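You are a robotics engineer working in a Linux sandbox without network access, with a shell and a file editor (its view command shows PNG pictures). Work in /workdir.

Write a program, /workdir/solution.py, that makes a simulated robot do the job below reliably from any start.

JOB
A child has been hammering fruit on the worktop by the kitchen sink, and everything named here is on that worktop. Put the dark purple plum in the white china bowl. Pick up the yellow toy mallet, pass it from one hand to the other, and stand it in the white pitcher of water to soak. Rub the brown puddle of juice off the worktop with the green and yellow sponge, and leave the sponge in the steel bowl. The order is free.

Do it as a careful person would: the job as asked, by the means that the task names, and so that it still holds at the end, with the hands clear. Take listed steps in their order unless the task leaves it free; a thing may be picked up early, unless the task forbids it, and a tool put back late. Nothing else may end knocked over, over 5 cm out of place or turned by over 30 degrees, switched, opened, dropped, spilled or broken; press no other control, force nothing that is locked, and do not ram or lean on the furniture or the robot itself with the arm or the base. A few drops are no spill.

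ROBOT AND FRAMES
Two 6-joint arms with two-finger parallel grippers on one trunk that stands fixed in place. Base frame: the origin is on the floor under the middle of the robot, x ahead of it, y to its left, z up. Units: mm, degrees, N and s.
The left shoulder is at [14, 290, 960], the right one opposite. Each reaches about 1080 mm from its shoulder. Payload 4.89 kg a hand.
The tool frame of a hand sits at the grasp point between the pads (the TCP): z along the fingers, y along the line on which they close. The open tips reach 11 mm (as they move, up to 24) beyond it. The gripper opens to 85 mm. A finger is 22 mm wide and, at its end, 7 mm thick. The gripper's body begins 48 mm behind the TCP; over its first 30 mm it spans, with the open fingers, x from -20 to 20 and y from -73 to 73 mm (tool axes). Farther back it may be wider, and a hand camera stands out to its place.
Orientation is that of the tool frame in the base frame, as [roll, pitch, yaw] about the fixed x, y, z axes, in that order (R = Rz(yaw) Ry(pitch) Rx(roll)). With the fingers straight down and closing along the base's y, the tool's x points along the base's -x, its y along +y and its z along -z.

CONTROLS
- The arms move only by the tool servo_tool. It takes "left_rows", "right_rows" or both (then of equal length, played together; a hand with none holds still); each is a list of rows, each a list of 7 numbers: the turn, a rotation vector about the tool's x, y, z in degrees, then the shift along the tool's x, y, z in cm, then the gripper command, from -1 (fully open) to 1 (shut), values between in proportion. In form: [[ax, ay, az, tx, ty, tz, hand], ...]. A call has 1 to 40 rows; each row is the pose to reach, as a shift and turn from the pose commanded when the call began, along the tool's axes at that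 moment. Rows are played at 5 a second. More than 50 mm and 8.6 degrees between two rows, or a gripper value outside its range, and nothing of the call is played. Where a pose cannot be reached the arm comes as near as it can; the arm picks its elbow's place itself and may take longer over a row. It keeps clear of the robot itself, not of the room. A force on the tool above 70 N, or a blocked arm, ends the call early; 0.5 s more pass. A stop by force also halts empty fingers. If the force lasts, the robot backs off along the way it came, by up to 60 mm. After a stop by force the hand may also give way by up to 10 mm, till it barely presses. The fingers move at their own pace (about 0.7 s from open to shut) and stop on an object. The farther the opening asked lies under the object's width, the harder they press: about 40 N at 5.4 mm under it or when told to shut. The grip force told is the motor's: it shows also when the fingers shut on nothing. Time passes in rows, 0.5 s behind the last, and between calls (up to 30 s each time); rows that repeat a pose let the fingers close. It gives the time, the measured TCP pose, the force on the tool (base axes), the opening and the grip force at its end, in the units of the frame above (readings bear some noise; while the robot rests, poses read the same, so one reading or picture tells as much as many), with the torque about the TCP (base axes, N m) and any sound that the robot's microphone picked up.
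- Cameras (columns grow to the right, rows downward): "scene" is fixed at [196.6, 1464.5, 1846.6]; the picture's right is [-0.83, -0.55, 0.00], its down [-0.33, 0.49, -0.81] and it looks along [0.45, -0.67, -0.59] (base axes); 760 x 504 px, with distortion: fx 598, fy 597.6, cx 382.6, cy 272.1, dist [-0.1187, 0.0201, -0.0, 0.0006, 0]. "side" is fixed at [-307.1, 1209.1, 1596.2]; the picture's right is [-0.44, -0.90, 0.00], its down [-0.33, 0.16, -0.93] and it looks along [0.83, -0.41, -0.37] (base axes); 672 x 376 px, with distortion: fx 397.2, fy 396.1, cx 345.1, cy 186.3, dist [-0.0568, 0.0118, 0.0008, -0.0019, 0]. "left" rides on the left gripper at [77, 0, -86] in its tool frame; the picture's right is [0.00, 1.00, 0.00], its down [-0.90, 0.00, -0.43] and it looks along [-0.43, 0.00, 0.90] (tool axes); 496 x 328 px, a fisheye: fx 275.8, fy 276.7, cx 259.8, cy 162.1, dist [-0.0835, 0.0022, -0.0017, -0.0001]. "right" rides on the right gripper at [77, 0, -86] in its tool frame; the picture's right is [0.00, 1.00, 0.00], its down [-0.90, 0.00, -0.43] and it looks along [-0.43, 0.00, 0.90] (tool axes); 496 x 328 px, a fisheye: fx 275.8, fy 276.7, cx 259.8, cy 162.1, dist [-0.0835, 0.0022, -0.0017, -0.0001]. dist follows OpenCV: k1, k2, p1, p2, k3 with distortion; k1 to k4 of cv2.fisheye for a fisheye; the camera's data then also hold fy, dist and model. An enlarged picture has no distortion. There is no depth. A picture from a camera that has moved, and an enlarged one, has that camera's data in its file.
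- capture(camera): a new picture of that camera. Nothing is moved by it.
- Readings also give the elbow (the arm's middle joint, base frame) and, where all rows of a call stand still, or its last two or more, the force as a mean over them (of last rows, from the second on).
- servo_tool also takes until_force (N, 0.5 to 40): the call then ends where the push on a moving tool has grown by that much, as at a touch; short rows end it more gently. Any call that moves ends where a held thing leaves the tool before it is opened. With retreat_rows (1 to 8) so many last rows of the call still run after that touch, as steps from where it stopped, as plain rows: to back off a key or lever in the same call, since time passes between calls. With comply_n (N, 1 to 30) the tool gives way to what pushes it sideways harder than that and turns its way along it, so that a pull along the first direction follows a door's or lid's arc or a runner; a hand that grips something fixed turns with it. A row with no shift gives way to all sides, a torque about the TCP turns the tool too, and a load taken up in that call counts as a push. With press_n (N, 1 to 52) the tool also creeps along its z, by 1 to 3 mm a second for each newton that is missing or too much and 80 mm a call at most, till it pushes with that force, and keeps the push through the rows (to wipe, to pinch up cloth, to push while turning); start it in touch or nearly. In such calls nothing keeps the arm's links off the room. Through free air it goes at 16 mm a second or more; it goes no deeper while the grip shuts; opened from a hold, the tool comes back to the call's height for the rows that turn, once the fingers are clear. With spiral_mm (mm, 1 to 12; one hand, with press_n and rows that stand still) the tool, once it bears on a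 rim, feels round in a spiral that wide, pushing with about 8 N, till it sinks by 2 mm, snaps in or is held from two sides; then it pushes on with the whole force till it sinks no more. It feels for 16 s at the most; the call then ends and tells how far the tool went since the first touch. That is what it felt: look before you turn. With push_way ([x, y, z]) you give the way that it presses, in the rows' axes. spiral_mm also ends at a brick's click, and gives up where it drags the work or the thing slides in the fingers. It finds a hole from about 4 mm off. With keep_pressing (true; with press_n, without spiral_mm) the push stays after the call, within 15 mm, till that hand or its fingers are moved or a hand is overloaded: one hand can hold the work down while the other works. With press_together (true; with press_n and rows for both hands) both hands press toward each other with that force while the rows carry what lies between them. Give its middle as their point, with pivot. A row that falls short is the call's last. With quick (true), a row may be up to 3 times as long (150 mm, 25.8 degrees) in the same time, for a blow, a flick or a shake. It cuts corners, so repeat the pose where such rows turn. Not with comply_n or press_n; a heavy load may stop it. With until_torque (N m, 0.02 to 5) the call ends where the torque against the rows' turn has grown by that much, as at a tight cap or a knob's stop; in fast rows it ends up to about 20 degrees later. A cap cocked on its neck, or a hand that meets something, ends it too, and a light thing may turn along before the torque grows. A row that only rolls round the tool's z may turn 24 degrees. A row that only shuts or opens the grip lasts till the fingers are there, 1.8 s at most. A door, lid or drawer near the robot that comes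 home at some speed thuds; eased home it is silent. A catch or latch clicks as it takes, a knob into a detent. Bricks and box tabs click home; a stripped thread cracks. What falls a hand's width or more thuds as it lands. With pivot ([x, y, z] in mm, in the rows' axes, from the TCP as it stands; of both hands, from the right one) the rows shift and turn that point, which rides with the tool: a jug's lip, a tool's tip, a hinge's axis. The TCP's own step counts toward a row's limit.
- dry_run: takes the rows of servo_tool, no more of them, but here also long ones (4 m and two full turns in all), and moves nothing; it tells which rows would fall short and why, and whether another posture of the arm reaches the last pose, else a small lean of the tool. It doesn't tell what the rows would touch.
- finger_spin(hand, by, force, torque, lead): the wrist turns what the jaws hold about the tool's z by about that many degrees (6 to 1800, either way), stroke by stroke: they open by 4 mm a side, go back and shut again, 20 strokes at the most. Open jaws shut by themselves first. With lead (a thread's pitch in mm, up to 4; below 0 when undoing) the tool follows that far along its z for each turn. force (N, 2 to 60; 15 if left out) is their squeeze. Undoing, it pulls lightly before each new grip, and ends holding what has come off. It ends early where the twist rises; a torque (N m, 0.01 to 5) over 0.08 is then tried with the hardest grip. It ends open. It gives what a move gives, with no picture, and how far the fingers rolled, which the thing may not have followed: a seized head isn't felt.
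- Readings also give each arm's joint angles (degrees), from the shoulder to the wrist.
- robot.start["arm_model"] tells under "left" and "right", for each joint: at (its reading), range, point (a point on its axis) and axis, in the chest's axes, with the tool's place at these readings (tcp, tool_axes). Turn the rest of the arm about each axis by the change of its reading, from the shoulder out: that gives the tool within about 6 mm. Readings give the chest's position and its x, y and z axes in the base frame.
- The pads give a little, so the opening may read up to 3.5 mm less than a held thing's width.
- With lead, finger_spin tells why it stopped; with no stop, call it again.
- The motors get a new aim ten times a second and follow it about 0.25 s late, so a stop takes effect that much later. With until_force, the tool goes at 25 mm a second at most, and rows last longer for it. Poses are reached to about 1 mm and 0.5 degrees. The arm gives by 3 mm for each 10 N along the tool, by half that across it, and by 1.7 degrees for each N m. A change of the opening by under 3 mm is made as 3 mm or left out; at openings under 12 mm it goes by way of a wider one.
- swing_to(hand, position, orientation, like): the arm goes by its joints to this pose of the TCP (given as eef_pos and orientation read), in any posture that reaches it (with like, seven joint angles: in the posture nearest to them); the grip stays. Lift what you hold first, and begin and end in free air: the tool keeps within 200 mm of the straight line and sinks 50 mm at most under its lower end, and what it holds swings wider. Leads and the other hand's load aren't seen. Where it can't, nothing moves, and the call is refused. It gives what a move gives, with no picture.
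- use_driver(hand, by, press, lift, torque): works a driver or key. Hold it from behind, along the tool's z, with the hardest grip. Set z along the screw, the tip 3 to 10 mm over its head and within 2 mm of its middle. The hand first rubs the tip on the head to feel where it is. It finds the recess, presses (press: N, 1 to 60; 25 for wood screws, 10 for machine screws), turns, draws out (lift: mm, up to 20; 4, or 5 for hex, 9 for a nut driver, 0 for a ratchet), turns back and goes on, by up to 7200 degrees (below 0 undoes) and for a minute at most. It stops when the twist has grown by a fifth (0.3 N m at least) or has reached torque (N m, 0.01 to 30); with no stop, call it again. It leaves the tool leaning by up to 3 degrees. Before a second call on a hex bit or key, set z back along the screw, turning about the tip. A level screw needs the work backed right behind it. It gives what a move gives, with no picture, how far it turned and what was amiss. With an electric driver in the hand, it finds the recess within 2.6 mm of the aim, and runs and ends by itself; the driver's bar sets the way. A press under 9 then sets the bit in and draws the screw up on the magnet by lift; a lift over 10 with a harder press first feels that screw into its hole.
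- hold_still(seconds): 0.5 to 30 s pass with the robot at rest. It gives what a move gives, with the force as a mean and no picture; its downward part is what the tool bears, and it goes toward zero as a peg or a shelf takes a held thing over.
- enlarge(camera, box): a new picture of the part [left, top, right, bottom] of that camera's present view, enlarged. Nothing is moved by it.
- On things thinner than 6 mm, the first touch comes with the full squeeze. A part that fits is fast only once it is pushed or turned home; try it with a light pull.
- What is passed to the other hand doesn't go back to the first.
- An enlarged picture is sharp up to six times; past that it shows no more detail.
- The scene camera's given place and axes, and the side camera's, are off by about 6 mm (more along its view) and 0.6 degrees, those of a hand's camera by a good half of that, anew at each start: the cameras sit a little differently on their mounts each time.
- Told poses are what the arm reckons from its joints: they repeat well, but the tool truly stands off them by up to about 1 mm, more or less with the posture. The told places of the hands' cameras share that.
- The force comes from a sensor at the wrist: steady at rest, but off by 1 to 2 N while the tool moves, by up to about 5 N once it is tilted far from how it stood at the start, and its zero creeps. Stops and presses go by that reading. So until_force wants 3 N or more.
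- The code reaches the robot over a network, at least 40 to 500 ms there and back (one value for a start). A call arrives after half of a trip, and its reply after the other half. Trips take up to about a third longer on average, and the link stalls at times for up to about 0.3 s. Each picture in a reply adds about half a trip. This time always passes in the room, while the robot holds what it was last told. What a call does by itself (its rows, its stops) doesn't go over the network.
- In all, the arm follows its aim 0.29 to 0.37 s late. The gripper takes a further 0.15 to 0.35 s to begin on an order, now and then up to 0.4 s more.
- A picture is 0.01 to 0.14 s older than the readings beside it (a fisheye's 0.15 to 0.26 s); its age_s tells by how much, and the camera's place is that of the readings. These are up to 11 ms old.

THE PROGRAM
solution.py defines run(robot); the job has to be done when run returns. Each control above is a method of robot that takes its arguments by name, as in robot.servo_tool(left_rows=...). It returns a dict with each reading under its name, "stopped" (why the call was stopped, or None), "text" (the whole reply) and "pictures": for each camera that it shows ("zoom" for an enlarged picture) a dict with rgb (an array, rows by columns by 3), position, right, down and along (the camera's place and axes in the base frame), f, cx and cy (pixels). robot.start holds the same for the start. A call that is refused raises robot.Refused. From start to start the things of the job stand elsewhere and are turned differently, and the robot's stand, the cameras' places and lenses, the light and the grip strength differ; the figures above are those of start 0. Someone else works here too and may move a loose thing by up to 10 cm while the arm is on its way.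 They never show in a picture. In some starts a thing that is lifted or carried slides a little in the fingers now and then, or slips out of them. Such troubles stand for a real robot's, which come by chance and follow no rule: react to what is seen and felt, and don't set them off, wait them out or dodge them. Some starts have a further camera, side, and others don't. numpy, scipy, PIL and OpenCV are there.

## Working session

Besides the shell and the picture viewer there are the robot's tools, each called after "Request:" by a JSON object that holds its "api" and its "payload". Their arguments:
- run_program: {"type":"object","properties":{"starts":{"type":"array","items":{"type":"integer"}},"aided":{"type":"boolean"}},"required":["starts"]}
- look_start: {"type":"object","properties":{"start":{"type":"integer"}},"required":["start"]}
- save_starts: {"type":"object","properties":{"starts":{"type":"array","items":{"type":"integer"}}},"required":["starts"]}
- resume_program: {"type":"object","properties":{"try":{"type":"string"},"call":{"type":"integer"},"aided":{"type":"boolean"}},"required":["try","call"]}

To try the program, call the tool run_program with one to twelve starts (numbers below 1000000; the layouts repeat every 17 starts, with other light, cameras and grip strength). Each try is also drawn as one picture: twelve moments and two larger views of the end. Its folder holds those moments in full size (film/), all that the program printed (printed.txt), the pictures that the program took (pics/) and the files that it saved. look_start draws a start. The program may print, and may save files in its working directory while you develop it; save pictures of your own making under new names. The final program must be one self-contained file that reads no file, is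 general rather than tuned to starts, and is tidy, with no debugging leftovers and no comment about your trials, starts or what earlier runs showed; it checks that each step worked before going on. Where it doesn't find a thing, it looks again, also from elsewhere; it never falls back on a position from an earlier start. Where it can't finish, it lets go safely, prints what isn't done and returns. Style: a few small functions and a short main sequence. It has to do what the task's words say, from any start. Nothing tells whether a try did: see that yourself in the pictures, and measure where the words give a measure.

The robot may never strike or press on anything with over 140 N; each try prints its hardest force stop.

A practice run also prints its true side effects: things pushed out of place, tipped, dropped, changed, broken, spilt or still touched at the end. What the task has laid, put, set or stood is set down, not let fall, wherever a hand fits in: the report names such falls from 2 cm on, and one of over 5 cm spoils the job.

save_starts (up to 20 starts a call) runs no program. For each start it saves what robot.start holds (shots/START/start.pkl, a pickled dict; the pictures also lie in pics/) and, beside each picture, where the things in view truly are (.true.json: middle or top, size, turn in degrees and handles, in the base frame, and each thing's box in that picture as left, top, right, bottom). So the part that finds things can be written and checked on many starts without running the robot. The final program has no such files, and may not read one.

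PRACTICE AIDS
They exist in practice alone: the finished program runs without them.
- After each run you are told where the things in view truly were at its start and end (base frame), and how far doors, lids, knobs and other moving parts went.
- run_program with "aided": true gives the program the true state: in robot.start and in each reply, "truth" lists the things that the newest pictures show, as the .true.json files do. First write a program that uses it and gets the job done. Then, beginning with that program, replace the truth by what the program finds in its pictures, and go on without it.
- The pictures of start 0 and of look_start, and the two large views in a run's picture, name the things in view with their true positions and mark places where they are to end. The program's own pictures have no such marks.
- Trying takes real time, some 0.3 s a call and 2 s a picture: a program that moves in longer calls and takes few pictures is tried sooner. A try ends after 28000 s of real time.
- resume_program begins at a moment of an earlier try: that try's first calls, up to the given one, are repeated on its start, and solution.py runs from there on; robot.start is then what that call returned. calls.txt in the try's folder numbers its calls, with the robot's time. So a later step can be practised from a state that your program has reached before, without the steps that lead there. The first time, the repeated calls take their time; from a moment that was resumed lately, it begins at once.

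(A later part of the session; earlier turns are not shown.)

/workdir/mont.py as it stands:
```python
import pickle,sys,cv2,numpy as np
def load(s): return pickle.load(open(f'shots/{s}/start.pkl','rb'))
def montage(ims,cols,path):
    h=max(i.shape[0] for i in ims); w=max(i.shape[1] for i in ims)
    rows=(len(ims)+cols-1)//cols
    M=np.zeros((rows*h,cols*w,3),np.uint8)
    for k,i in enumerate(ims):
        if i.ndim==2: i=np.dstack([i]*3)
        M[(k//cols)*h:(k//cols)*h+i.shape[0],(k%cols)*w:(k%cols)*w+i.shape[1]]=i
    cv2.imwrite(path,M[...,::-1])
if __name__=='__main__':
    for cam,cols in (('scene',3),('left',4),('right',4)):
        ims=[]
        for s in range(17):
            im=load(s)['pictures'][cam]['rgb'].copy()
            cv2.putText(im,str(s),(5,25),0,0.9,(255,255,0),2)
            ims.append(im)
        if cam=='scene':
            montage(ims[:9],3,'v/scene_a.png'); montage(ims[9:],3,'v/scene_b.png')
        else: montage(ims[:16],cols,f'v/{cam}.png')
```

Request:
{"api": "run_program", "payload": {"starts": [53,54,56,58,60,62,63,64,65,66,67,57], "aided": true}}

```text
start 53: the program ran to its end; ended at 251 s after 115 calls; force stops 0; side effects: none; picture: runs/015_start53/film.png
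truly, at the start (base frame, mm): plum middle [537.0, 299.0, 840.0], turned -157.0 degrees; sugar bowl middle [681.0, 192.0, 863.0], turned 0.0 degrees; toy mallet middle [644.0, -266.0, 832.0], turned 5.0 degrees; white pitcher middle [828.0, -22.0, 905.0], turned 1.0 degrees; appliance stand middle [820.0, 1135.0, 1087.0], turned -90.0 degrees; sponge middle [943.0, -193.0, 836.0]; steel bowl middle [890.0, 180.0, 856.0], turned -90.0 degrees
truly, at the end (base frame, mm): plum middle [680.0, 191.0, 844.0], turned -173.0 degrees; sugar bowl middle [681.0, 192.0, 863.0], turned 0.0 degrees; toy mallet middle [795.0, 19.0, 1020.0], turned 80.0 degrees; white pitcher middle [828.0, -22.0, 905.0], turned 1.0 degrees; appliance stand middle [820.0, 1135.0, 1087.0], turned -90.0 degrees; sponge middle [895.0, 180.0, 858.0]; steel bowl middle [891.0, 180.0, 856.0], turned -90.0 degrees
truly, parts that move: dishwasher program dial turns from 0 (shut) to 240 (open) degrees: 0 at the start, 0 to 0 on the way, 0 at the end; sink cupboard right door turns from 0 (shut) to 100 (open) degrees: 0 at the start, 0 to 0 on the way, 0 at the end; hob left ring key slides from 0 (shut) to 2 (open) mm: -0 at the start, -0 to -0 on the way, -0 at the end; hob left minus key slides from 0 (shut) to 2 (open) mm: -0 at the start, -0 to -0 on the way, -0 at the end; hob left plus key slides from 0 (shut) to 2 (open) mm: -0 at the start, -0 to -0 on the way, -0 at the end; dishwasher door turns from 0 (shut) to 88 (open) degrees: -0 at the start, -0 to -0 on the way, -0 at the end; tap lever turns from 0 (shut) to 40 (open) degrees: 0 at the start, 0 to 0 on the way, 0 at the end; tap spout turns from 0 (shut) to 60 (open) degrees: 0 at the start, 0 to 0 on the way, 0 at the end

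start 54: the program ran to its end; ended at 709 s after 324 calls; force stops 0; side effects: none; picture: runs/015_start54/film.png
truly, at the start (base frame, mm): plum middle [518.0, 167.0, 840.0], turned -139.0 degrees; sugar bowl middle [698.0, 11.0, 863.0], turned 101.0 degrees; toy mallet middle [609.0, -220.0, 832.0], turned -62.0 degrees; white pitcher middle [891.0, -55.0, 905.0], turned -15.0 degrees; appliance stand middle [820.0, 1085.0, 1087.0], turned -90.0 degrees; sponge middle [931.0, -235.0, 836.0]; steel bowl middle [923.0, 133.0, 856.0], turned 16.0 degrees
truly, at the end (base frame, mm): plum middle [518.0, 151.0, 840.0], turned -143.0 degrees; sugar bowl middle [698.0, 11.0, 863.0], turned 101.0 degrees; toy mallet middle [858.0, -21.0, 1020.0], turned 80.0 degrees; white pitcher middle [892.0, -55.0, 905.0], turned -15.0 degrees; appliance stand middle [820.0, 1085.0, 1087.0], turned -90.0 degrees; sponge middle [924.0, 133.0, 858.0]; steel bowl middle [923.0, 133.0, 856.0], turned 16.0 degrees
truly, parts that move: dishwasher program dial turns from 0 (shut) to 240 (open) degrees: 0 at the start, 0 to 0 on the way, 0 at the end; hob left ring key slides from 0 (shut) to 2 (open) mm: -0 at the start, -0 to -0 on the way, -0 at the end; hob left minus key slides from 0 (shut) to 2 (open) mm: -0 at the start, -0 to -0 on the way, -0 at the end; hob left plus key slides from 0 (shut) to 2 (open) mm: -0 at the start, -0 to -0 on the way, -0 at the end; dishwasher door turns from 0 (shut) to 88 (open) degrees: -0 at the start, -0 to -0 on the way, -0 at the end; tap lever turns from 0 (shut) to 40 (open) degrees: 0 at the start, 0 to 0 on the way, 0 at the end; tap spout turns from 0 (shut) to 60 (open) degrees: 0 at the start, 0 to 0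 on the way, 0 at the end; dishwasher power button slides from 0 (shut) to 2 (open) mm: -0 at the start, -0 to -0 on the way, -0 at the end
trouble: the china bowl is not where it was
trouble: the china bowl is not where it was
trouble: the china bowl is not where it was
trouble: the china bowl is not where it was
trouble: the china bowl is not where it was
trouble: the china bowl is not where it was
trouble: the china bowl is not where it was
trouble: the china bowl is not where it was
trouble: the china bowl is not where it was
trouble: the china bowl is not where it was
trouble: the china bowl does not stay in one place
trouble: the china bowl is not where it was
trouble: the china bowl is not where it was
trouble: the china bowl is not where it was
trouble: the china bowl is not where it was
trouble: the china bowl is not where it was
Not done: plum in the china bowl (the china bowl is not where it was)

start 56: the program ran to its end; ended at 278 s after 115 calls; force stops 0; side effects: none; picture: runs/015_start56/film.png
truly, at the start (base frame, mm): plum middle [598.0, 283.0, 840.0], turned 108.0 degrees; sugar bowl middle [691.0, 143.0, 863.0], turned 65.0 degrees; toy mallet middle [646.0, -297.0, 832.0], turned 22.0 degrees; white pitcher middle [906.0, -78.0, 905.0], turned -121.0 degrees; appliance stand middle [870.0, 1085.0, 1087.0], turned -90.0 degrees; sponge middle [945.0, -243.0, 836.0]; steel bowl middle [981.0, 144.0, 856.0], turned 77.0 degrees
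truly, at the end (base frame, mm): plum middle [691.0, 143.0, 844.0], turned 94.0 degrees; sugar bowl middle [691.0, 143.0, 863.0], turned 66.0 degrees; toy mallet middle [844.0, -54.0, 1019.0], turned 79.0 degrees; white pitcher middle [907.0, -78.0, 905.0], turned -121.0 degrees; appliance stand middle [870.0, 1085.0, 1087.0], turned -90.0 degrees; sponge middle [990.0, 143.0, 857.0]; steel bowl middle [981.0, 144.0, 856.0], turned 77.0 degrees
truly, parts that move: dishwasher power button slides from 0 (shut) to 2 (open) mm: -0 at the start, -0 to -0 on the way, -0 at the end; dishwasher program dial turns from 0 (shut) to 240 (open) degrees: 0 at the start, 0 to 0 on the way, 0 at the end; sink cupboard right door turns from 0 (shut) to 100 (open) degrees: 0 at the start, 0 to 0 on the way, 0 at the end; hob left ring key slides from 0 (shut) to 2 (open) mm: -0 at the start, -0 to -0 on the way, -0 at the end; hob left minus key slides from 0 (shut) to 2 (open) mm: -0 at the start, -0 to -0 on the way, -0 at the end; hob left plus key slides from 0 (shut) to 2 (open) mm: -0 at the start, -0 to -0 on the way, -0 at the end; dishwasher door turns from 0 (shut) to 88 (open) degrees: -0 at the start, -0 to -0 on the way, -0 at the end; tap lever turns from 0 (shut) to 40 (open) degrees: 0 at the start, 0 to 0 on the way, 0 at the end

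start 58: the program ran to its end; ended at 341 s after 149 calls; force stops 0; side effects: none; picture: runs/015_start58/film.png
truly, at the start (base frame, mm): plum middle [518.0, 482.0, 840.0], turned -35.0 degrees; sugar bowl middle [649.0, 244.0, 863.0], turned 159.0 degrees; toy mallet middle [596.0, -102.0, 832.0], turned -98.0 degrees; white pitcher middle [842.0, 9.0, 905.0], turned -25.0 degrees; appliance stand middle [820.0, 1185.0, 1087.0], turned -90.0 degrees; sponge middle [914.0, -162.0, 836.0]; steel bowl middle [890.0, 230.0, 856.0], turned -90.0 degrees
truly, at the end (base frame, mm): plum middle [648.0, 245.0, 844.0], turned -54.0 degrees; sugar bowl middle [649.0, 244.0, 863.0], turned 159.0 degrees; toy mallet middle [808.0, 39.0, 1020.0], turned 71.0 degrees; white pitcher middle [842.0, 9.0, 905.0], turned -25.0 degrees; appliance stand middle [820.0, 1185.0, 1087.0], turned -90.0 degrees; sponge middle [891.0, 228.0, 858.0]; steel bowl middle [890.0, 230.0, 856.0], turned -90.0 degrees
truly, parts that move: dishwasher program dial turns from 0 (shut) to 240 (open) degrees: 0 at the start, 0 to 0 on the way, 0 at the end; sink cupboard right door turns from 0 (shut) to 100 (open) degrees: 0 at the start, 0 to 0 on the way, 0 at the end; hob left ring key slides from 0 (shut) to 2 (open) mm: -0 at the start, -0 to -0 on the way, -0 at the end; dishwasher start button slides from 0 (shut) to 2 (open) mm: -0 at the start, -0 to -0 on the way, -0 at the end; hob left minus key slides from 0 (shut) to 2 (open) mm: -0 at the start, -0 to -0 on the way, -0 at the end; hob left plus key slides from 0 (shut) to 2 (open) mm: -0 at the start, -0 to -0 on the way, -0 at the end; dishwasher door turns from 0 (shut) to 88 (open) degrees: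 -0 at the start, -0 to -0 on the way, -0 at the end; tap lever turns from 0 (shut) to 40 (open) degrees: 0 at the start, 0 to 0 on the way, 0 at the end
trouble: a thing is not where it was

start 60: the program ran to its end; ended at 236 s after 113 calls; force stops 0; side effects: none; picture: runs/015_start60/film.png
truly, at the start (base frame, mm): plum middle [472.0, 462.0, 840.0], turned -68.0 degrees; sugar bowl middle [654.0, 195.0, 863.0], turned -39.0 degrees; toy mallet middle [602.0, -220.0, 832.0], turned -1.0 degrees; white pitcher middle [832.0, -20.0, 905.0], turned 83.0 degrees; appliance stand middle [770.0, 1185.0, 1087.0], turned -90.0 degrees; sponge middle [825.0, -165.0, 836.0]; steel bowl middle [842.0, 254.0, 856.0], turned 91.0 degrees
truly, at the end (base frame, mm): plum middle [655.0, 195.0, 844.0], turned -87.0 degrees; sugar bowl middle [654.0, 195.0, 863.0], turned -39.0 degrees; toy mallet middle [780.0, 43.0, 1021.0], turned 87.0 degrees; white pitcher middle [832.0, -20.0, 905.0], turned 83.0 degrees; appliance stand middle [770.0, 1185.0, 1087.0], turned -90.0 degrees; sponge middle [847.0, 253.0, 858.0]; steel bowl middle [842.0, 254.0, 856.0], turned 91.0 degrees
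truly, parts that move: dishwasher program dial turns from 0 (shut) to 240 (open) degrees: 0 at the start, 0 to 0 on the way, 0 at the end; sink cupboard right door turns from 0 (shut) to 100 (open) degrees: 0 at the start, 0 to 0 on the way, 0 at the end; hob left ring key slides from 0 (shut) to 2 (open) mm: -0 at the start, -0 to -0 on the way, -0 at the end; hob left minus key slides from 0 (shut) to 2 (open) mm: -0 at the start, -0 to -0 on the way, -0 at the end; hob left plus key slides from 0 (shut) to 2 (open) mm: -0 at the start, -0 to -0 on the way, -0 at the end; dishwasher door turns from 0 (shut) to 88 (open) degrees: -0 at the start, -0 to -0 on the way, -0 at the end; tap lever turns from 0 (shut) to 40 (open) degrees: 0 at the start, 0 to 0 on the way, 0 at the end; tap spout turns from 0 (shut) to 60 (open) degrees: 0 at the start, 0 to 0 on the way, 0 at the end

start 62: the program ran to its end; ended at 297 s after 132 calls; force stops 0; side effects: none; picture: runs/015_start62/film.png
truly, at the start (base frame, mm): plum middle [503.0, 303.0, 840.0], turned 74.0 degrees; sugar bowl middle [680.0, 150.0, 863.0], turned -102.0 degrees; toy mallet middle [549.0, -181.0, 832.0], turned -27.0 degrees; white pitcher middle [889.0, -33.0, 905.0], turned -54.0 degrees; appliance stand middle [820.0, 1135.0, 1087.0], turned -90.0 degrees; sponge middle [866.0, -197.0, 836.0]; steel bowl middle [928.0, 201.0, 856.0], turned 89.0 degrees
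truly, at the end (base frame, mm): plum middle [678.0, 151.0, 844.0], turned 56.0 degrees; sugar bowl middle [680.0, 150.0, 863.0], turned -102.0 degrees; toy mallet middle [836.0, -28.0, 1019.0], turned 106.0 degrees; white pitcher middle [889.0, -33.0, 905.0], turned -54.0 degrees; appliance stand middle [820.0, 1135.0, 1087.0], turned -90.0 degrees; sponge middle [929.0, 202.0, 858.0]; steel bowl middle [928.0, 201.0, 856.0], turned 89.0 degrees
truly, parts that move: dishwasher program dial turns from 0 (shut) to 240 (open) degrees: 0 at the start, 0 to 0 on the way, 0 at the end; dishwasher power button slides from 0 (shut) to 2 (open) mm: -0 at the start, -0 to -0 on the way, -0 at the end; sink cupboard right door turns from 0 (shut) to 100 (open) degrees: 0 at the start, 0 to 0 on the way, 0 at the end; hob left ring key slides from 0 (shut) to 2 (open) mm: -0 at the start, -0 to -0 on the way, -0 at the end; hob left minus key slides from 0 (shut) to 2 (open) mm: -0 at the start, -0 to -0 on the way, -0 at the end; hob left plus key slides from 0 (shut) to 2 (open) mm: -0 at the start, -0 to -0 on the way, -0 at the end; dishwasher door turns from 0 (shut) to 88 (open) degrees: -0 at the start, -0 to -0 on the way, -0 at the end; tap lever turns from 0 (shut) to 40 (open) degrees: 0 at the start, 0 to 0 on the way, 0 at the end

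start 63: the program ran to its end; ended at 413 s after 193 calls; force stops 0; side effects: none; picture: runs/015_start63/film.png
truly, at the start (base frame, mm): plum middle [558.0, 290.0, 840.0], turned 30.0 degrees; sugar bowl middle [681.0, 197.0, 863.0], turned 158.0 degrees; toy mallet middle [590.0, -177.0, 832.0], turned -56.0 degrees; white pitcher middle [842.0, -12.0, 905.0], turned -99.0 degrees; appliance stand middle [820.0, 1135.0, 1087.0], turned -90.0 degrees; sponge middle [909.0, -177.0, 836.0]; steel bowl middle [890.0, 180.0, 856.0], turned -90.0 degrees
truly, at the end (base frame, mm): plum middle [681.0, 196.0, 844.0], turned -9.0 degrees; sugar bowl middle [681.0, 197.0, 863.0], turned 158.0 degrees; toy mallet middle [779.0, 2.0, 1020.0], turned 86.0 degrees; white pitcher middle [842.0, -12.0, 905.0], turned -99.0 degrees; appliance stand middle [820.0, 1135.0, 1087.0], turned -90.0 degrees; sponge middle [889.0, 179.0, 858.0]; steel bowl middle [890.0, 180.0, 856.0], turned -90.0 degrees
truly, parts that move: dishwasher program dial turns from 0 (shut) to 240 (open) degrees: 0 at the start, 0 to 0 on the way, 0 at the end; sink cupboard right door turns from 0 (shut) to 100 (open) degrees: 0 at the start, 0 to 0 on the way, 0 at the end; tap spout turns from 0 (shut) to 60 (open) degrees: 0 at the start, 0 to 0 on the way, 0 at the end; tap lever turns from 0 (shut) to 40 (open) degrees: 0 at the start, 0 to 0 on the way, 0 at the end; hob left ring key slides from 0 (shut) to 2 (open) mm: -0 at the start, -0 to -0 on the way, -0 at the end; hob left minus key slides from 0 (shut) to 2 (open) mm: -0 at the start, -0 to -0 on the way, -0 at the end; hob left plus key slides from 0 (shut) to 2 (open) mm: -0 at the start, -0 to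 -0 on the way, -0 at the end; dishwasher door turns from 0 (shut) to 88 (open) degrees: -0 at the start, -0 to -0 on the way, -0 at the end
trouble: the china bowl does not stay in one place
trouble: stopped in row 3 (left hand): the held thing left the tool; the commanded pose is now the measured one

start 64: the program ran to its end; ended at 335 s after 143 calls; force stops 0; side effects: none; picture: runs/015_start64/film.png
truly, at the start (base frame, mm): plum middle [533.0, 318.0, 840.0], turned 110.0 degrees; sugar bowl middle [680.0, 100.0, 863.0], turned -102.0 degrees; toy mallet middle [594.0, -205.0, 832.0], turned -74.0 degrees; white pitcher middle [887.0, -83.0, 905.0], turned -90.0 degrees; appliance stand middle [820.0, 1085.0, 1087.0], turned -90.0 degrees; sponge middle [912.0, -262.0, 836.0]; steel bowl middle [890.0, 130.0, 856.0], turned -90.0 degrees
truly, at the end (base frame, mm): plum middle [681.0, 102.0, 844.0], turned 85.0 degrees; sugar bowl middle [680.0, 100.0, 863.0], turned -102.0 degrees; toy mallet middle [836.0, -61.0, 1020.0], turned 76.0 degrees; white pitcher middle [887.0, -83.0, 905.0], turned -90.0 degrees; appliance stand middle [820.0, 1085.0, 1087.0], turned -90.0 degrees; sponge middle [890.0, 131.0, 858.0]; steel bowl middle [890.0, 130.0, 856.0], turned -90.0 degrees
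truly, parts that move: sink cupboard right door turns from 0 (shut) to 100 (open) degrees: 0 at the start, 0 to 0 on the way, 0 at the end; dishwasher program dial turns from 0 (shut) to 240 (open) degrees: 0 at the start, 0 to 0 on the way, 0 at the end; hob left ring key slides from 0 (shut) to 2 (open) mm: -0 at the start, -0 to -0 on the way, -0 at the end; hob left minus key slides from 0 (shut) to 2 (open) mm: -0 at the start, -0 to -0 on the way, -0 at the end; hob left plus key slides from 0 (shut) to 2 (open) mm: -0 at the start, -0 to -0 on the way, -0 at the end; dishwasher door turns from 0 (shut) to 88 (open) degrees: -0 at the start, -0 to -0 on the way, -0 at the end; tap lever turns from 0 (shut) to 40 (open) degrees: 0 at the start, 0 to 0 on the way, 0 at the end; tap spout turns from 0 (shut) to 60 (open) degrees: 0 at the start, 0 to 0 on the way, 0 at the end
trouble: the right hand lost what it held
trouble: the right hand lost what it held

start 65: the program ran to its end; ended at 244 s after 115 calls; force stops 0; side effects: none; picture: runs/015_start65/film.png
truly, at the start (base frame, mm): plum middle [573.0, 173.0, 840.0], turned 106.0 degrees; sugar bowl middle [725.0, 146.0, 863.0], turned -63.0 degrees; toy mallet middle [601.0, -365.0, 832.0], turned -25.0 degrees; white pitcher middle [838.0, -89.0, 905.0], turned 31.0 degrees; appliance stand middle [870.0, 1085.0, 1087.0], turned -90.0 degrees; sponge middle [761.0, -248.0, 836.0]; steel bowl middle [907.0, 150.0, 856.0], turned 1.0 degrees
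truly, at the end (base frame, mm): plum middle [725.0, 145.0, 844.0], turned 84.0 degrees; sugar bowl middle [725.0, 146.0, 863.0], turned -63.0 degrees; toy mallet middle [804.0, -34.0, 1020.0], turned 76.0 degrees; white pitcher middle [838.0, -89.0, 905.0], turned 31.0 degrees; appliance stand middle [870.0, 1085.0, 1087.0], turned -90.0 degrees; sponge middle [910.0, 149.0, 859.0]; steel bowl middle [907.0, 150.0, 856.0], turned 1.0 degrees
truly, parts that move: dishwasher program dial turns from 0 (shut) to 240 (open) degrees: 0 at the start, 0 to 0 on the way, 0 at the end; hob left ring key slides from 0 (shut) to 2 (open) mm: -0 at the start, -0 to -0 on the way, -0 at the end; hob left minus key slides from 0 (shut) to 2 (open) mm: -0 at the start, -0 to -0 on the way, -0 at the end; hob left plus key slides from 0 (shut) to 2 (open) mm: -0 at the start, -0 to -0 on the way, -0 at the end; dishwasher door turns from 0 (shut) to 88 (open) degrees: -0 at the start, -0 to -0 on the way, -0 at the end; tap spout turns from 0 (shut) to 60 (open) degrees: 0 at the start, 0 to 0 on the way, 0 at the end; tap lever turns from 0 (shut) to 40 (open) degrees: 0 at the start, 0 to 0 on the way, 0 at the end; dishwasher power button slides from 0 (shut) to 2 (open) mm: -0 at the start, -0 to -0 on the way, -0 at the end

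start 66: the program ran to its end; ended at 271 s after 115 calls; force stops 0; side effects: none; picture: runs/015_start66/film.png
truly, at the start (base frame, mm): plum middle [469.0, 326.0, 840.0], turned -154.0 degrees; sugar bowl middle [630.0, 200.0, 863.0], turned -102.0 degrees; toy mallet middle [499.0, -230.0, 832.0], turned -27.0 degrees; white pitcher middle [856.0, 16.0, 905.0], turned -107.0 degrees; appliance stand middle [770.0, 1185.0, 1087.0], turned -90.0 degrees; sponge middle [877.0, -165.0, 836.0]; steel bowl middle [875.0, 218.0, 856.0], turned -12.0 degrees
truly, at the end (base frame, mm): plum middle [629.0, 201.0, 844.0], turned -169.0 degrees; sugar bowl middle [630.0, 200.0, 863.0], turned -101.0 degrees; toy mallet middle [795.0, 39.0, 1020.0], turned 78.0 degrees; white pitcher middle [856.0, 16.0, 905.0], turned -107.0 degrees; appliance stand middle [770.0, 1185.0, 1087.0], turned -90.0 degrees; sponge middle [876.0, 215.0, 858.0]; steel bowl middle [875.0, 218.0, 856.0], turned -12.0 degrees
truly, parts that move: dishwasher program dial turns from 0 (shut) to 240 (open) degrees: 0 at the start, 0 to 0 on the way, 0 at the end; sink cupboard right door turns from 0 (shut) to 100 (open) degrees: 0 at the start, 0 to 0 on the way, 0 at the end; hob left ring key slides from 0 (shut) to 2 (open) mm: -0 at the start, -0 to -0 on the way, -0 at the end; hob left minus key slides from 0 (shut) to 2 (open) mm: -0 at the start, -0 to -0 on the way, -0 at the end; hob left plus key slides from 0 (shut) to 2 (open) mm: -0 at the start, -0 to -0 on the way, -0 at the end; dishwasher door turns from 0 (shut) to 88 (open) degrees: -0 at the start, -0 to -0 on the way, -0 at the end; tap lever turns from 0 (shut) to 40 (open) degrees: 0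 at the start, 0 to 0 on the way, 0 at the end; tap spout turns from 0 (shut) to 60 (open) degrees: 0 at the start, 0 to 0 on the way, 0 at the end

start 67: the program ran to its end; ended at 339 s after 141 calls; force stops 0; side effects: none; picture: runs/015_start67/film.png
truly, at the start (base frame, mm): plum middle [590.0, 253.0, 840.0], turned 5.0 degrees; sugar bowl middle [730.0, 100.0, 863.0], turned -102.0 degrees; toy mallet middle [602.0, -242.0, 832.0], turned 15.0 degrees; white pitcher middle [880.0, -87.0, 905.0], turned 26.0 degrees; appliance stand middle [870.0, 1085.0, 1087.0], turned -90.0 degrees; sponge middle [907.0, -227.0, 836.0]; steel bowl middle [986.0, 109.0, 856.0], turned 83.0 degrees
truly, at the end (base frame, mm): plum middle [731.0, 100.0, 844.0], turned -29.0 degrees; sugar bowl middle [730.0, 100.0, 863.0], turned -102.0 degrees; toy mallet middle [847.0, -38.0, 1020.0], turned 76.0 degrees; white pitcher middle [880.0, -87.0, 905.0], turned 26.0 degrees; appliance stand middle [870.0, 1085.0, 1087.0], turned -90.0 degrees; sponge middle [999.0, 104.0, 860.0]; steel bowl middle [986.0, 109.0, 856.0], turned 83.0 degrees
truly, parts that move: dishwasher program dial turns from 0 (shut) to 240 (open) degrees: 0 at the start, 0 to 0 on the way, 0 at the end; sink cupboard right door turns from 0 (shut) to 100 (open) degrees: 0 at the start, 0 to 0 on the way, 0 at the end; hob left ring key slides from 0 (shut) to 2 (open) mm: -0 at the start, -0 to -0 on the way, -0 at the end; hob left minus key slides from 0 (shut) to 2 (open) mm: -0 at the start, -0 to -0 on the way, -0 at the end; dishwasher door turns from 0 (shut) to 88 (open) degrees: -0 at the start, -0 to -0 on the way, -0 at the end; hob left plus key slides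 from 0 (shut) to 2 (open) mm: -0 at the start, -0 to -0 on the way, -0 at the end; tap lever turns from 0 (shut) to 40 (open) degrees: 0 at the start, 0 to 0 on the way, 0 at the end; tap spout turns from 0 (shut) to 60 (open) degrees: 0 at the start, 0 to 0 on the way, 0 at the end

start 57: the program ran to its end; ended at 778 s after 307 calls; force stops 0; side effects: none; picture: runs/015_start57/film.png
truly, at the start (base frame, mm): plum middle [647.0, -10.0, 840.0], turned 112.0 degrees; sugar bowl middle [682.0, 123.0, 863.0], turned -95.0 degrees; toy mallet middle [585.0, -218.0, 832.0], turned 78.0 degrees; white pitcher middle [931.0, -75.0, 905.0], turned 88.0 degrees; appliance stand middle [820.0, 1085.0, 1087.0], turned -90.0 degrees; sponge middle [914.0, -213.0, 836.0]; steel bowl middle [890.0, 130.0, 856.0], turned -90.0 degrees
truly, at the end (base frame, mm): plum middle [507.0, -163.0, 839.0], turned 155.0 degrees; sugar bowl middle [682.0, 123.0, 863.0], turned -95.0 degrees; toy mallet middle [876.0, -12.0, 1021.0], turned 102.0 degrees; white pitcher middle [931.0, -75.0, 905.0], turned 88.0 degrees; appliance stand middle [820.0, 1085.0, 1087.0], turned -90.0 degrees; sponge middle [887.0, 126.0, 858.0]; steel bowl middle [890.0, 130.0, 856.0], turned -90.0 degrees
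truly, parts that move: dishwasher program dial turns from 0 (shut) to 240 (open) degrees: 0 at the start, 0 to 0 on the way, 0 at the end; hob left ring key slides from 0 (shut) to 2 (open) mm: -0 at the start, -0 to -0 on the way, -0 at the end; hob left minus key slides from 0 (shut) to 2 (open) mm: -0 at the start, -0 to -0 on the way, -0 at the end; dishwasher power button slides from 0 (shut) to 2 (open) mm: -0 at the start, -0 to -0 on the way, -0 at the end; dishwasher start button slides from 0 (shut) to 2 (open) mm: -0 at the start, -0 to -0 on the way, -0 at the end; dishwasher door turns from 0 (shut) to 88 (open) degrees: -0 at the start, -0 to -0 on the way, -0 at the end; tap lever turns from 0 (shut) to 40 (open) degrees: 0 at the start, 0 to 0 on the way, 0 at the end; tap spout turns from 0 (shut) to 60 (open) degrees: 0 at the start, 0 to 0 on the way, 0 at the end
trouble: the china bowl is not where it was
trouble: the china bowl is not where it was
trouble: the china bowl is not where it was
trouble: the china bowl is not where it was
trouble: the china bowl is not where it was
trouble: the china bowl is not where it was
trouble: the china bowl is not where it was
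trouble: the china bowl is not where it was
trouble: the china bowl is not where it was
trouble: the china bowl is not where it was
trouble: stopped in row 3 (left hand): the held thing left the tool; the commanded pose is now the measured one
trouble: the fingers met something on the way down
trouble: the fingers met something on the way down
Not done: plum in the china bowl (the fingers met something on the way down)
```

```bash
cd /workdir; head -60 runs/015_start54/log.txt | cut -c1-230; echo ======; head -50 runs/015_start57/log.txt | cut -c1-230; cat pv.py ds.py
```

```text
#1 2.5 L n9 [ 480  261 1310] o [-180    5  162] F [ 0.2 -0.5 -0.5] gap 85.2 gf 0.1  
#2 4.5 R n6 [ 480 -260 1310] o [ 180    5 -162] F [ 0.3 -0.5  0. ] gap 85.2 gf 0.0  
  #3 pic 0 left {'plum': [518.0, 167.0, 840.0], 'r bowl': [698.0, 11.0, 863.0], 'mallet': [609.0, -220.0, 832.0], 'itcher': [891.0, -55.0, 905.0], 'sponge': [931.0, -235.0, 836.0], 'l bowl': [923.0, 133.0, 856.0]}
  #4 pic 1 right {'plum': [518.0, 167.0, 840.0], 'r bowl': [698.0, 11.0, 863.0], 'mallet': [609.0, -220.0, 832.0], 'itcher': [891.0, -55.0, 905.0], 'sponge': [931.0, -235.0, 836.0], 'l bowl': [923.0, 133.0, 856.0]}
     see_rim pitcher [922. -72. 990.]
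     see_handle -44
     see_rim china bowl [696.   2. 906.]
     see_rim steel bowl [926. 124. 891.]
     see_edge 478.0
     see_juice [(14660, array([484., -98.]), array([620.,  56.]))]
     see_plum (array([509., 162., 840.]), 0)
#5 8.9 L n12 [ 480  261 1050] o [-180    5  162] F [ 0.1 -0.5  0.3] gap 70.5 gf 0.1  
#6 10.9 L n6 [ 509  162 1049] o [180   0 180] F [-0.3 -0.3 -0.4] gap 70.5 gf 0.1  
  #7 pic 2 left {'plum': [518.0, 167.0, 840.0], 'r bowl': [698.0, 11.0, 863.0], 'mallet': [609.0, -220.0, 832.0], 'itcher': [891.0, -55.0, 905.0], 'sponge': [931.0, -235.0, 836.0], 'l bowl': [923.0, 133.0, 856.0]}
     see_plum (array([519., 163., 840.]), 0)
#8 13.5 L n8 [518 163 895] o [180   0 180] F [0.2 0.3 0.6] gap 70.5 gf 0.0  
  #9 pic 3 left {'plum': [518.0, 167.0, 840.0], 'r bowl': [698.0, 11.0, 863.0], 'mallet': [609.0, -220.0, 832.0], 'itcher': [891.0, -55.0, 905.0], 'sponge': [931.0, -235.0, 836.0], 'l bowl': [923.0, 133.0, 856.0]}
     see_plum (array([523., 165., 840.]), 0)
#10 15.1 L n3 [523 165 888] o [-180    0  180] F [ 0.  -0.4  0.4] gap 70.5 gf 0.1  
#11 17.8 L n4 until_force=4 [523 165 850] o [-180    0  180] F [ 0.5 -0.3  0.4] gap 70.5 gf 0.0  
#12 19.8 L n3 [523 165 850] o [-180    0 -180] F [ 0.7 -0.8  0.5] gap 38.4 gf 2.8  
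#13 22.3 L n9 [ 522  165 1050] o [-180    0 -180] F [ 0.7 -0.5 -0.9] gap 38.4 gf 2.2  
#14 25.2 L n11 [ 696    1 1050] o [180   0 147] F [-0.7  0.  -0.2] gap 38.4 gf 2.3  
  #15 pic 4 left {'plum': [691.0, 4.0, 1040.0], 'r bowl': [698.0, 11.0, 863.0], 'mallet': [609.0, -220.0, 832.0], 'itcher': [891.0, -55.0, 905.0], 'sponge': [931.0, -235.0, 836.0], 'l bowl': [923.0, 133.0, 856.0]}
     see_rim china bowl [792. -64. 906.]
#16 27.8 L n7 [ 792  -64 1050] o [180   8 147] F [-0.2 -0.2 -0.5] gap 38.4 gf 3.3  
  #17 pic 5 left {'plum': [789.0, -61.0, 1039.0], 'r bowl': [698.0, 11.0, 863.0], 'mallet': [609.0, -220.0, 832.0], 'itcher': [891.0, -55.0, 905.0], 'sponge': [931.0, -235.0, 836.0], 'l bowl': [923.0, 133.0, 856.0]}
     see_rim china bowl [ 900. -136.  906.]
#18 30.6 L n9 [ 900 -136 1050] o [180  38 146] F [-0.1 -0.8 -1.1] gap 38.4 gf 2.7  
  #19 pic 6 left {'plum': [902.0, -138.0, 1039.0], 'r bowl': [698.0, 11.0, 863.0], 'mallet': [609.0, -220.0, 832.0], 'itcher': [891.0, -55.0, 905.0], 'sponge': [931.0, -235.0, 836.0], 'l bowl': [923.0, 133.0, 856.0]}
     see_rim china bowl [ 878. -180.  906.]
#20 32.5 L n4 [ 878 -180 1050] o [-180   40  144] F [ 0.2  0.1 -1.6] gap 38.4 gf 2.8  
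  #21 pic 7 left {'plum': [880.0, -182.0, 1039.0], 'r bowl': [698.0, 11.0, 863.0], 'mallet': [609.0, -220.0, 832.0], 'itcher': [891.0, -55.0, 905.0], 'sponge': [931.0, -235.0, 836.0], 'l bowl': [923.0, 133.0, 856.0]}
     see_rim china bowl None
!!! TROUBLE the china bowl is not where it was
#22 37.6 L n20 [ 523  166 1051] o [180   0 180] F [ 0.4 -0.8 -0.7] gap 38.4 gf 2.7  
#23 40.2 L n9 [524 164 875] o [-180    0  180] F [ 0.3 -0.2  0. ] gap 38.4 gf 2.5  
#24 42.2 L n4 until_force=3 [523 165 850] o [-180    0  180] F [ 0.6 -0.6 -0.8] gap 38.4 gf 2.6 stopped in row 2 (left hand): the force on the tool changed by as much as was asked; the commanded pose now lies on the row's line, as
#25 44.2 L n3 [523 165 850] o [-180    0  180] F [ 0.1 -0.4 -0.3] gap 85.2 gf 0.0  
#26 46.8 L n9 [ 523  164 1051] o [-180    0  180] F [ 0.1 -0.5 -0.7] gap 85.2 gf 0.0  
#27 49.9 L n12 [ 480  260 1310] o [180   5 162] F [ 0.  -0.7 -0.5] gap 85.2 gf 0.0  
#28 53.1 L n12 [ 480  260 1050] o [180   5 162] F [ 0.  -0.5  0.6] gap 85.2 gf 0.0  
#29 58.4 L n23 [ 879 -179 1048] o [180  40 144] F [-0.2 -0.1 -0.9] gap 85.2 gf 0.0  
  #30 pic 8 left {'plum': [518.0, 165.0, 840.0], 'r bowl': [698.0, 11.0, 863.0], 'mallet': [609.0, -220.0, 832.0], 'itcher': [891.0, -55.0, 905.0], 'sponge': [931.0, -235.0, 836.0], 'l bowl': [923.0, 133.0, 856.0]}
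     see_rim china bowl None
!!! TROUBLE the china bowl is not where it was
#31 64.1 L n23 [ 481  260 1049] o [180   5 162] F [ 0.3 -0.8 -0.3] gap 85.2 gf 0.1  
#32 67.2 L n12 [ 480  261 1310] o [-180    5  162] F [ 0.2 -0.7 -0.4] gap 85.2 gf 0.0  
  #33 pic 9 left {'plum': [518.0, 165.0, 840.0], 'r bowl': [698.0, 11.0, 863.0], 'mallet': [609.0, -220.0, 832.0], 'itcher': [891.0, -55.0, 905.0], 'sponge': [931.0, -235.0, 836.0], 'l bowl': [923.0, 133.0, 856.0]}
  #34 pic 10 right {'plum': [518.0, 165.0, 840.0], 'r bowl': [698.0, 11.0, 863.0], 'mallet': [609.0, -220.0, 832.0], 'itcher': [891.0, -55.0, 905.0], 'sponge': [931.0, -235.0, 836.0], 'l bowl': [923.0, 133.0, 856.0]}
     see_rim pitcher [920. -72. 990.]
     see_handle -44
     see_rim china bowl [696.   2. 906.]
     see_rim steel bowl [926. 124. 891.]
     see_juice [(14592, array([484., -98.]), array([618.,  56.]))]
     see_plum (array([508.4, 159.9, 840. ]), 0)
#35 71.6 L n12 [ 480  261 1050] o [-180    5  162] F [0.4 0.  0.2] gap 70.5 gf 0.1  
#36 73.5 L n6 [ 509  160 1050] o [-180    0 -180] F [0.  0.4 0. ] gap 70.5 gf 0.0  
  #37 pic 11 left {'plum': [518.0, 165.0, 840.0], 'r bowl': [698.0, 11.0, 863.0], 'mallet': [609.0, -220.0, 832.0], 'itcher': [891.0, -55.0, 905.0], 'sponge': [931.0, -235.0, 836.0], 'l bowl': [923.0, 133.0, 856.0]}
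     see_plum (array([519., 161., 840.]), 0)
======
#1 2.3 L n7 [ 480  260 1310] o [180   5 162] F [ 0.1 -0.3  0. ] gap 85.1 gf 0.1  
#2 5.0 R n8 [ 480 -261 1310] o [-180    5 -162] F [-0.5  0.  -0.4] gap 85.1 gf 0.1  
  #3 pic 0 left {'plum': [647.0, -10.0, 840.0], 'r bowl': [682.0, 123.0, 863.0], 'mallet': [585.0, -218.0, 832.0], 'itcher': [931.0, -75.0, 905.0], 'sponge': [914.0, -213.0, 836.0], 'l bowl': [890.0, 130.0, 856.0]}
  #4 pic 1 right {'plum': [647.0, -10.0, 840.0], 'r bowl': [682.0, 123.0, 863.0], 'mallet': [585.0, -218.0, 832.0], 'itcher': [931.0, -75.0, 905.0], 'sponge': [914.0, -213.0, 836.0], 'l bowl': [890.0, 130.0, 856.0]}
     see_rim pitcher [938. -64. 990.]
     see_handle -104
     see_rim china bowl [684. 116. 906.]
     see_rim steel bowl [896. 122. 891.]
     see_edge 480.0
     see_juice [(14088, array([486., -94.]), array([616.,  56.]))]
     see_plum (array([647., -15., 840.]), 0)
#5 10.4 L n12 [ 480  260 1050] o [180   5 162] F [ 0.1 -0.3  0.3] gap 70.5 gf 0.0  
#6 14.3 L n14 [ 646  -15 1050] o [ 180    0 -150] F [-0.1  0.2  0.1] gap 70.5 gf 0.0  
  #7 pic 2 left {'plum': [647.0, -10.0, 840.0], 'r bowl': [682.0, 123.0, 863.0], 'mallet': [585.0, -218.0, 832.0], 'itcher': [931.0, -75.0, 905.0], 'sponge': [914.0, -213.0, 836.0], 'l bowl': [890.0, 130.0, 856.0]}
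     see_plum (array([650., -11., 840.]), 0)
#8 17.6 L n8 [650 -11 895] o [-180    0 -150] F [0.2 0.4 0.5] gap 70.5 gf 0.0  
  #9 pic 3 left {'plum': [647.0, -10.0, 840.0], 'r bowl': [682.0, 123.0, 863.0], 'mallet': [585.0, -218.0, 832.0], 'itcher': [931.0, -75.0, 905.0], 'sponge': [914.0, -213.0, 836.0], 'l bowl': [890.0, 130.0, 856.0]}
     see_plum (array([652.,  -9., 840.]), 0)
#10 19.9 L n3 [652  -9 888] o [-180    0 -150] F [0.2 0.  0.2] gap 70.5 gf 0.0  
#11 22.9 L n4 until_force=4 [651 -10 850] o [-180    0 -150] F [-0.2  0.2  0.5] gap 70.5 gf 0.1  
#12 25.6 L n3 [651 -10 850] o [-180    0 -150] F [-0.2  0.3  0.6] gap 38.4 gf 2.4  
#13 28.5 L n9 [ 651  -10 1050] o [-180    0 -150] F [ 0.1  0.2 -0.6] gap 38.0 gf 2.3  
#14 32.4 L n14 [ 684  116 1050] o [-180    0  154] F [ 0.3  0.  -0.4] gap 38.0 gf 2.9  
  #15 pic 4 left {'plum': [681.0, 118.0, 1039.0], 'r bowl': [682.0, 123.0, 863.0], 'mallet': [585.0, -218.0, 832.0], 'itcher': [931.0, -75.0, 905.0], 'sponge': [914.0, -213.0, 836.0], 'l bowl': [890.0, 130.0, 856.0]}
     see_rim china bowl [788.  58. 906.]
#16 35.7 L n7 [ 788   58 1050] o [180   0 154] F [-0.1  0.3  0. ] gap 38.0 gf 2.2  
  #17 pic 5 left {'plum': [785.0, 60.0, 1040.0], 'r bowl': [682.0, 123.0, 863.0], 'mallet': [585.0, -218.0, 832.0], 'itcher': [931.0, -75.0, 905.0], 'sponge': [914.0, -213.0, 836.0], 'l bowl': [890.0, 130.0, 856.0]}
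     see_rim china bowl [892.  -2. 906.]
#18 38.9 L n7 [ 891   -2 1050] o [-180   19  153] F [ 0.  -0.2 -0.8] gap 38.0 gf 2.0  
  #19 pic 6 left {'plum': [891.0, -3.0, 1039.0], 'r bowl': [682.0, 123.0, 863.0], 'mallet': [585.0, -218.0, 832.0], 'itcher': [931.0, -75.0, 905.0], 'sponge': [914.0, -213.0, 836.0], 'l bowl': [890.0, 130.0, 856.0]}
     see_rim china bowl [928. -54. 906.]
#20 41.9 L n5 [ 929  -54 1050] o [180  33 152] F [-0.2 -0.2 -0.9] gap 38.0 gf 2.2  
  #21 pic 7 left {'plum': [931.0, -55.0, 1039.0], 'r bowl': [682.0, 123.0, 863.0], 'mallet': [585.0, -218.0, 832.0], 'itcher': [931.0, -75.0, 905.0], 'sponge': [914.0, -213.0, 836.0], 'l bowl': [890.0, 130.0, 856.0]}
     see_rim china bowl None
!!! TROUBLE the china bowl is not where it was
#22 47.1 L n17 [ 652   -9 1049] o [-180    0 -150] F [ 0.4  0.3 -0.5] gap 38.0 gf 3.0  
#23 50.0 L n9 [651  -9 875] o [ 180    0 -150] F [ 0.3 -0.1 -0.2] gap 38.0 gf 2.3  
#24 52.4 L n4 until_force=3 [652 -10 849] o [ 180    0 -150] F [ 0.6  0.4 -0.4] gap 38.0 gf 2.5 stopped in row 3 (left hand): the force on the tool changed by as much as was asked; the commanded pose now lies on the row's line, as
#25 54.9 L n3 [652 -10 850] o [ 180    0 -150] F [ 0.2  0.3 -0.2] gap 84.7 gf 0.1  
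#26 57.8 L n9 [ 651  -10 1050] o [ 180    0 -150] F [ 0.4 -0.1 -0.1] gap 84.7 gf 0.1  
#27 61.8 L n14 [ 480  260 1051] o [180   5 162] F [ 0.2 -0.3  0. ] gap 84.7 gf 0.0  
#28 65.3 L n12 [ 479  261 1309] o [-180    5  162] F [ 0.4 -0.5  0. ] gap 84.7 gf 0.1  
#29 68.8 L n12 [ 481  260 1050] o [180   5 162] F [-0.1 -0.3  0.2] gap 84.7 gf 0.2  
#30 74.3 L n22 [ 929  -53 1053] o [-180   33  152] F [ 0.3 -0.5 -0.5] gap 84.7 gf 0.1  
  #31 pic 8 left {'plum': [648.0, -12.0, 840.0], 'r bowl': [682.0, 123.0, 863.0], 'mallet': [585.0, -218.0, 832.0], 'itcher': [931.0, -75.0, 905.0], 'sponge': [914.0, -213.0, 836.0], 'l bowl': [890.0, 130.0, 856.0]}
     see_rim china bowl None
!!! TROUBLE the china bowl is not where it was
#32 80.6 L n22 [ 479  259 1047] o [180   6 162] F [ 0.7 -0.3  0.3] gap 84.7 gf 0.1  
#33 84.2 L n12 [ 481  259 1310] o [180   5 162] F [ 0.5 -0.2  0.1] gap 84.7 gf 0.0  
  #34 pic 9 left {'plum': [648.0, -12.0, 840.0], 'r bowl': [682.0, 123.0, 863.0], 'mallet': [585.0, -218.0, 832.0], 'itcher': [931.0, -75.0, 905.0], 'sponge': [914.0, -213.0, 836.0], 'l bowl': [890.0, 130.0, 856.0]}
import sys,pickle,cv2
from mont import montage
# pv.py cols run:idx,idx ...
ims=[]
for a in sys.argv[2:]:
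    r,ix=a.split(':'); P=pickle.load(open(f'runs/{r}/pics.pkl','rb'))
    for i in ix.split(','):
        im=P[int(i)]['rgb'].copy(); cv2.putText(im,r[4:]+' '+i,(4,16),0,.5,(255,255,0),1); ims.append(im)
montage(ims,int(sys.argv[1]),'v/a.png')
import glob,pickle,re,ast,numpy as np
def logged(pattern):
    for run in sorted(glob.glob('runs/'+pattern+'_*')):
        P=pickle.load(open(run+'/pics.pkl','rb')); T={}; rows=[]
        L=open(run+'/log.txt').read().split('\n')
        for i,l in enumerate(L):
            m=re.match(r'  #\d+ pic (\d+) (\w+) (.*)',l)
            if not m: continue
            if '{' in m[3]: T={**T,**ast.literal_eval(m[3])}
            rows.append((int(m[1]),m[2],P[int(m[1])],T,L[i+1:i+4]))
        yield run[5:],rows
def firsts():
    for n,rows in logged('01[04-9]'): yield n,[rows[0][2],rows[1][2]],rows[1][3]
    for f in sorted(glob.glob('runs/00[56]_*/out.pkl')):
        out=pickle.load(open(f,'rb')); yield f[5:16],[out['Lover'][0],out['Rover'][0]],{k[-6:]:v['centre'] for k,v in out['mallet'][1].items()}
```

```bash
cd /workdir && python3 pv.py 3 015_start54:0,1,4 015_start57:0,1,4 015_start63:0,1,4 && sed -n 1,60p runs/015_start63/log.txt | grep -v '^#' | cut -c1-160 | head -40
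```

```text
  #3 pic 0 left {'plum': [558.0, 290.0, 840.0], 'r bowl': [681.0, 197.0, 863.0], 'mallet': [590.0, -177.0, 832.0], 'itcher': [842.0, -12.0, 905.0], 'sponge': [9
  #4 pic 1 right {'plum': [558.0, 290.0, 840.0], 'r bowl': [681.0, 197.0, 863.0], 'mallet': [590.0, -177.0, 832.0], 'itcher': [842.0, -12.0, 905.0], 'sponge': [
     see_rim pitcher [840. -36. 990.]
     see_handle -6
     see_rim china bowl [680. 200. 906.]
     see_rim steel bowl [890. 180. 891.]
     see_edge 474.0
     see_juice [(14336, array([482., -40.]), array([616., 112.]))]
     see_plum (array([551., 299., 840.]), 0)
  #7 pic 2 left {'plum': [558.0, 290.0, 840.0], 'r bowl': [681.0, 197.0, 863.0], 'mallet': [590.0, -177.0, 832.0], 'itcher': [842.0, -12.0, 905.0], 'sponge': [9
     see_plum (array([555., 288., 840.]), 0)
  #9 pic 3 left {'plum': [558.0, 290.0, 840.0], 'r bowl': [681.0, 197.0, 863.0], 'mallet': [590.0, -177.0, 832.0], 'itcher': [842.0, -12.0, 905.0], 'sponge': [9
     see_plum (array([558., 289., 840.]), 0)
  #15 pic 4 left {'plum': [681.0, 200.0, 1039.0], 'r bowl': [681.0, 197.0, 863.0], 'mallet': [590.0, -177.0, 832.0], 'itcher': [842.0, -12.0, 905.0], 'sponge': 
     see_rim china bowl [790. 160. 906.]
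  #17 pic 5 left {'plum': [790.0, 160.0, 1038.0], 'r bowl': [681.0, 197.0, 863.0], 'mallet': [590.0, -177.0, 832.0], 'itcher': [842.0, -12.0, 905.0], 'sponge': 
     see_rim china bowl [900. 118. 906.]
  #19 pic 6 left {'plum': [901.0, 117.0, 1039.0], 'r bowl': [681.0, 197.0, 863.0], 'mallet': [590.0, -177.0, 832.0], 'itcher': [842.0, -12.0, 905.0], 'sponge': 
     see_rim china bowl [894. 168. 906.]
  #21 pic 7 left {'plum': [896.0, 167.0, 1039.0], 'r bowl': [681.0, 197.0, 863.0], 'mallet': [590.0, -177.0, 832.0], 'itcher': [842.0, -12.0, 905.0], 'sponge': 
     see_rim china bowl [870. 184. 906.]
!!! TROUBLE the china bowl does not stay in one place
  #30 pic 8 left {'plum': [558.0, 289.0, 840.0], 'r bowl': [681.0, 197.0, 863.0], 'mallet': [590.0, -177.0, 832.0], 'itcher': [842.0, -12.0, 905.0], 'sponge': [
     see_rim china bowl [868. 186. 906.]
     area_in 0
  #33 pic 9 left {'plum': [558.0, 289.0, 840.0], 'r bowl': [681.0, 197.0, 863.0], 'mallet': [590.0, -177.0, 832.0], 'itcher': [842.0, -12.0, 905.0], 'sponge': [
  #34 pic 10 right {'plum': [558.0, 289.0, 840.0], 'r bowl': [681.0, 197.0, 863.0], 'mallet': [590.0, -177.0, 832.0], 'itcher': [842.0, -12.0, 905.0], 'sponge':
     see_rim pitcher [842. -36. 990.]
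     see_handle -6
     see_rim china bowl [680. 200. 906.]
     see_rim steel bowl [890. 180. 891.]
     see_juice [(14416, array([482., -40.]), array([616., 112.]))]
     see_plum (array([553., 298., 840.]), 0)
  #37 pic 11 left {'plum': [558.0, 289.0, 840.0], 'r bowl': [681.0, 197.0, 863.0], 'mallet': [590.0, -177.0, 832.0], 'itcher': [842.0, -12.0, 905.0], 'sponge': 
     see_plum (array([555., 286., 840.]), 0)
```

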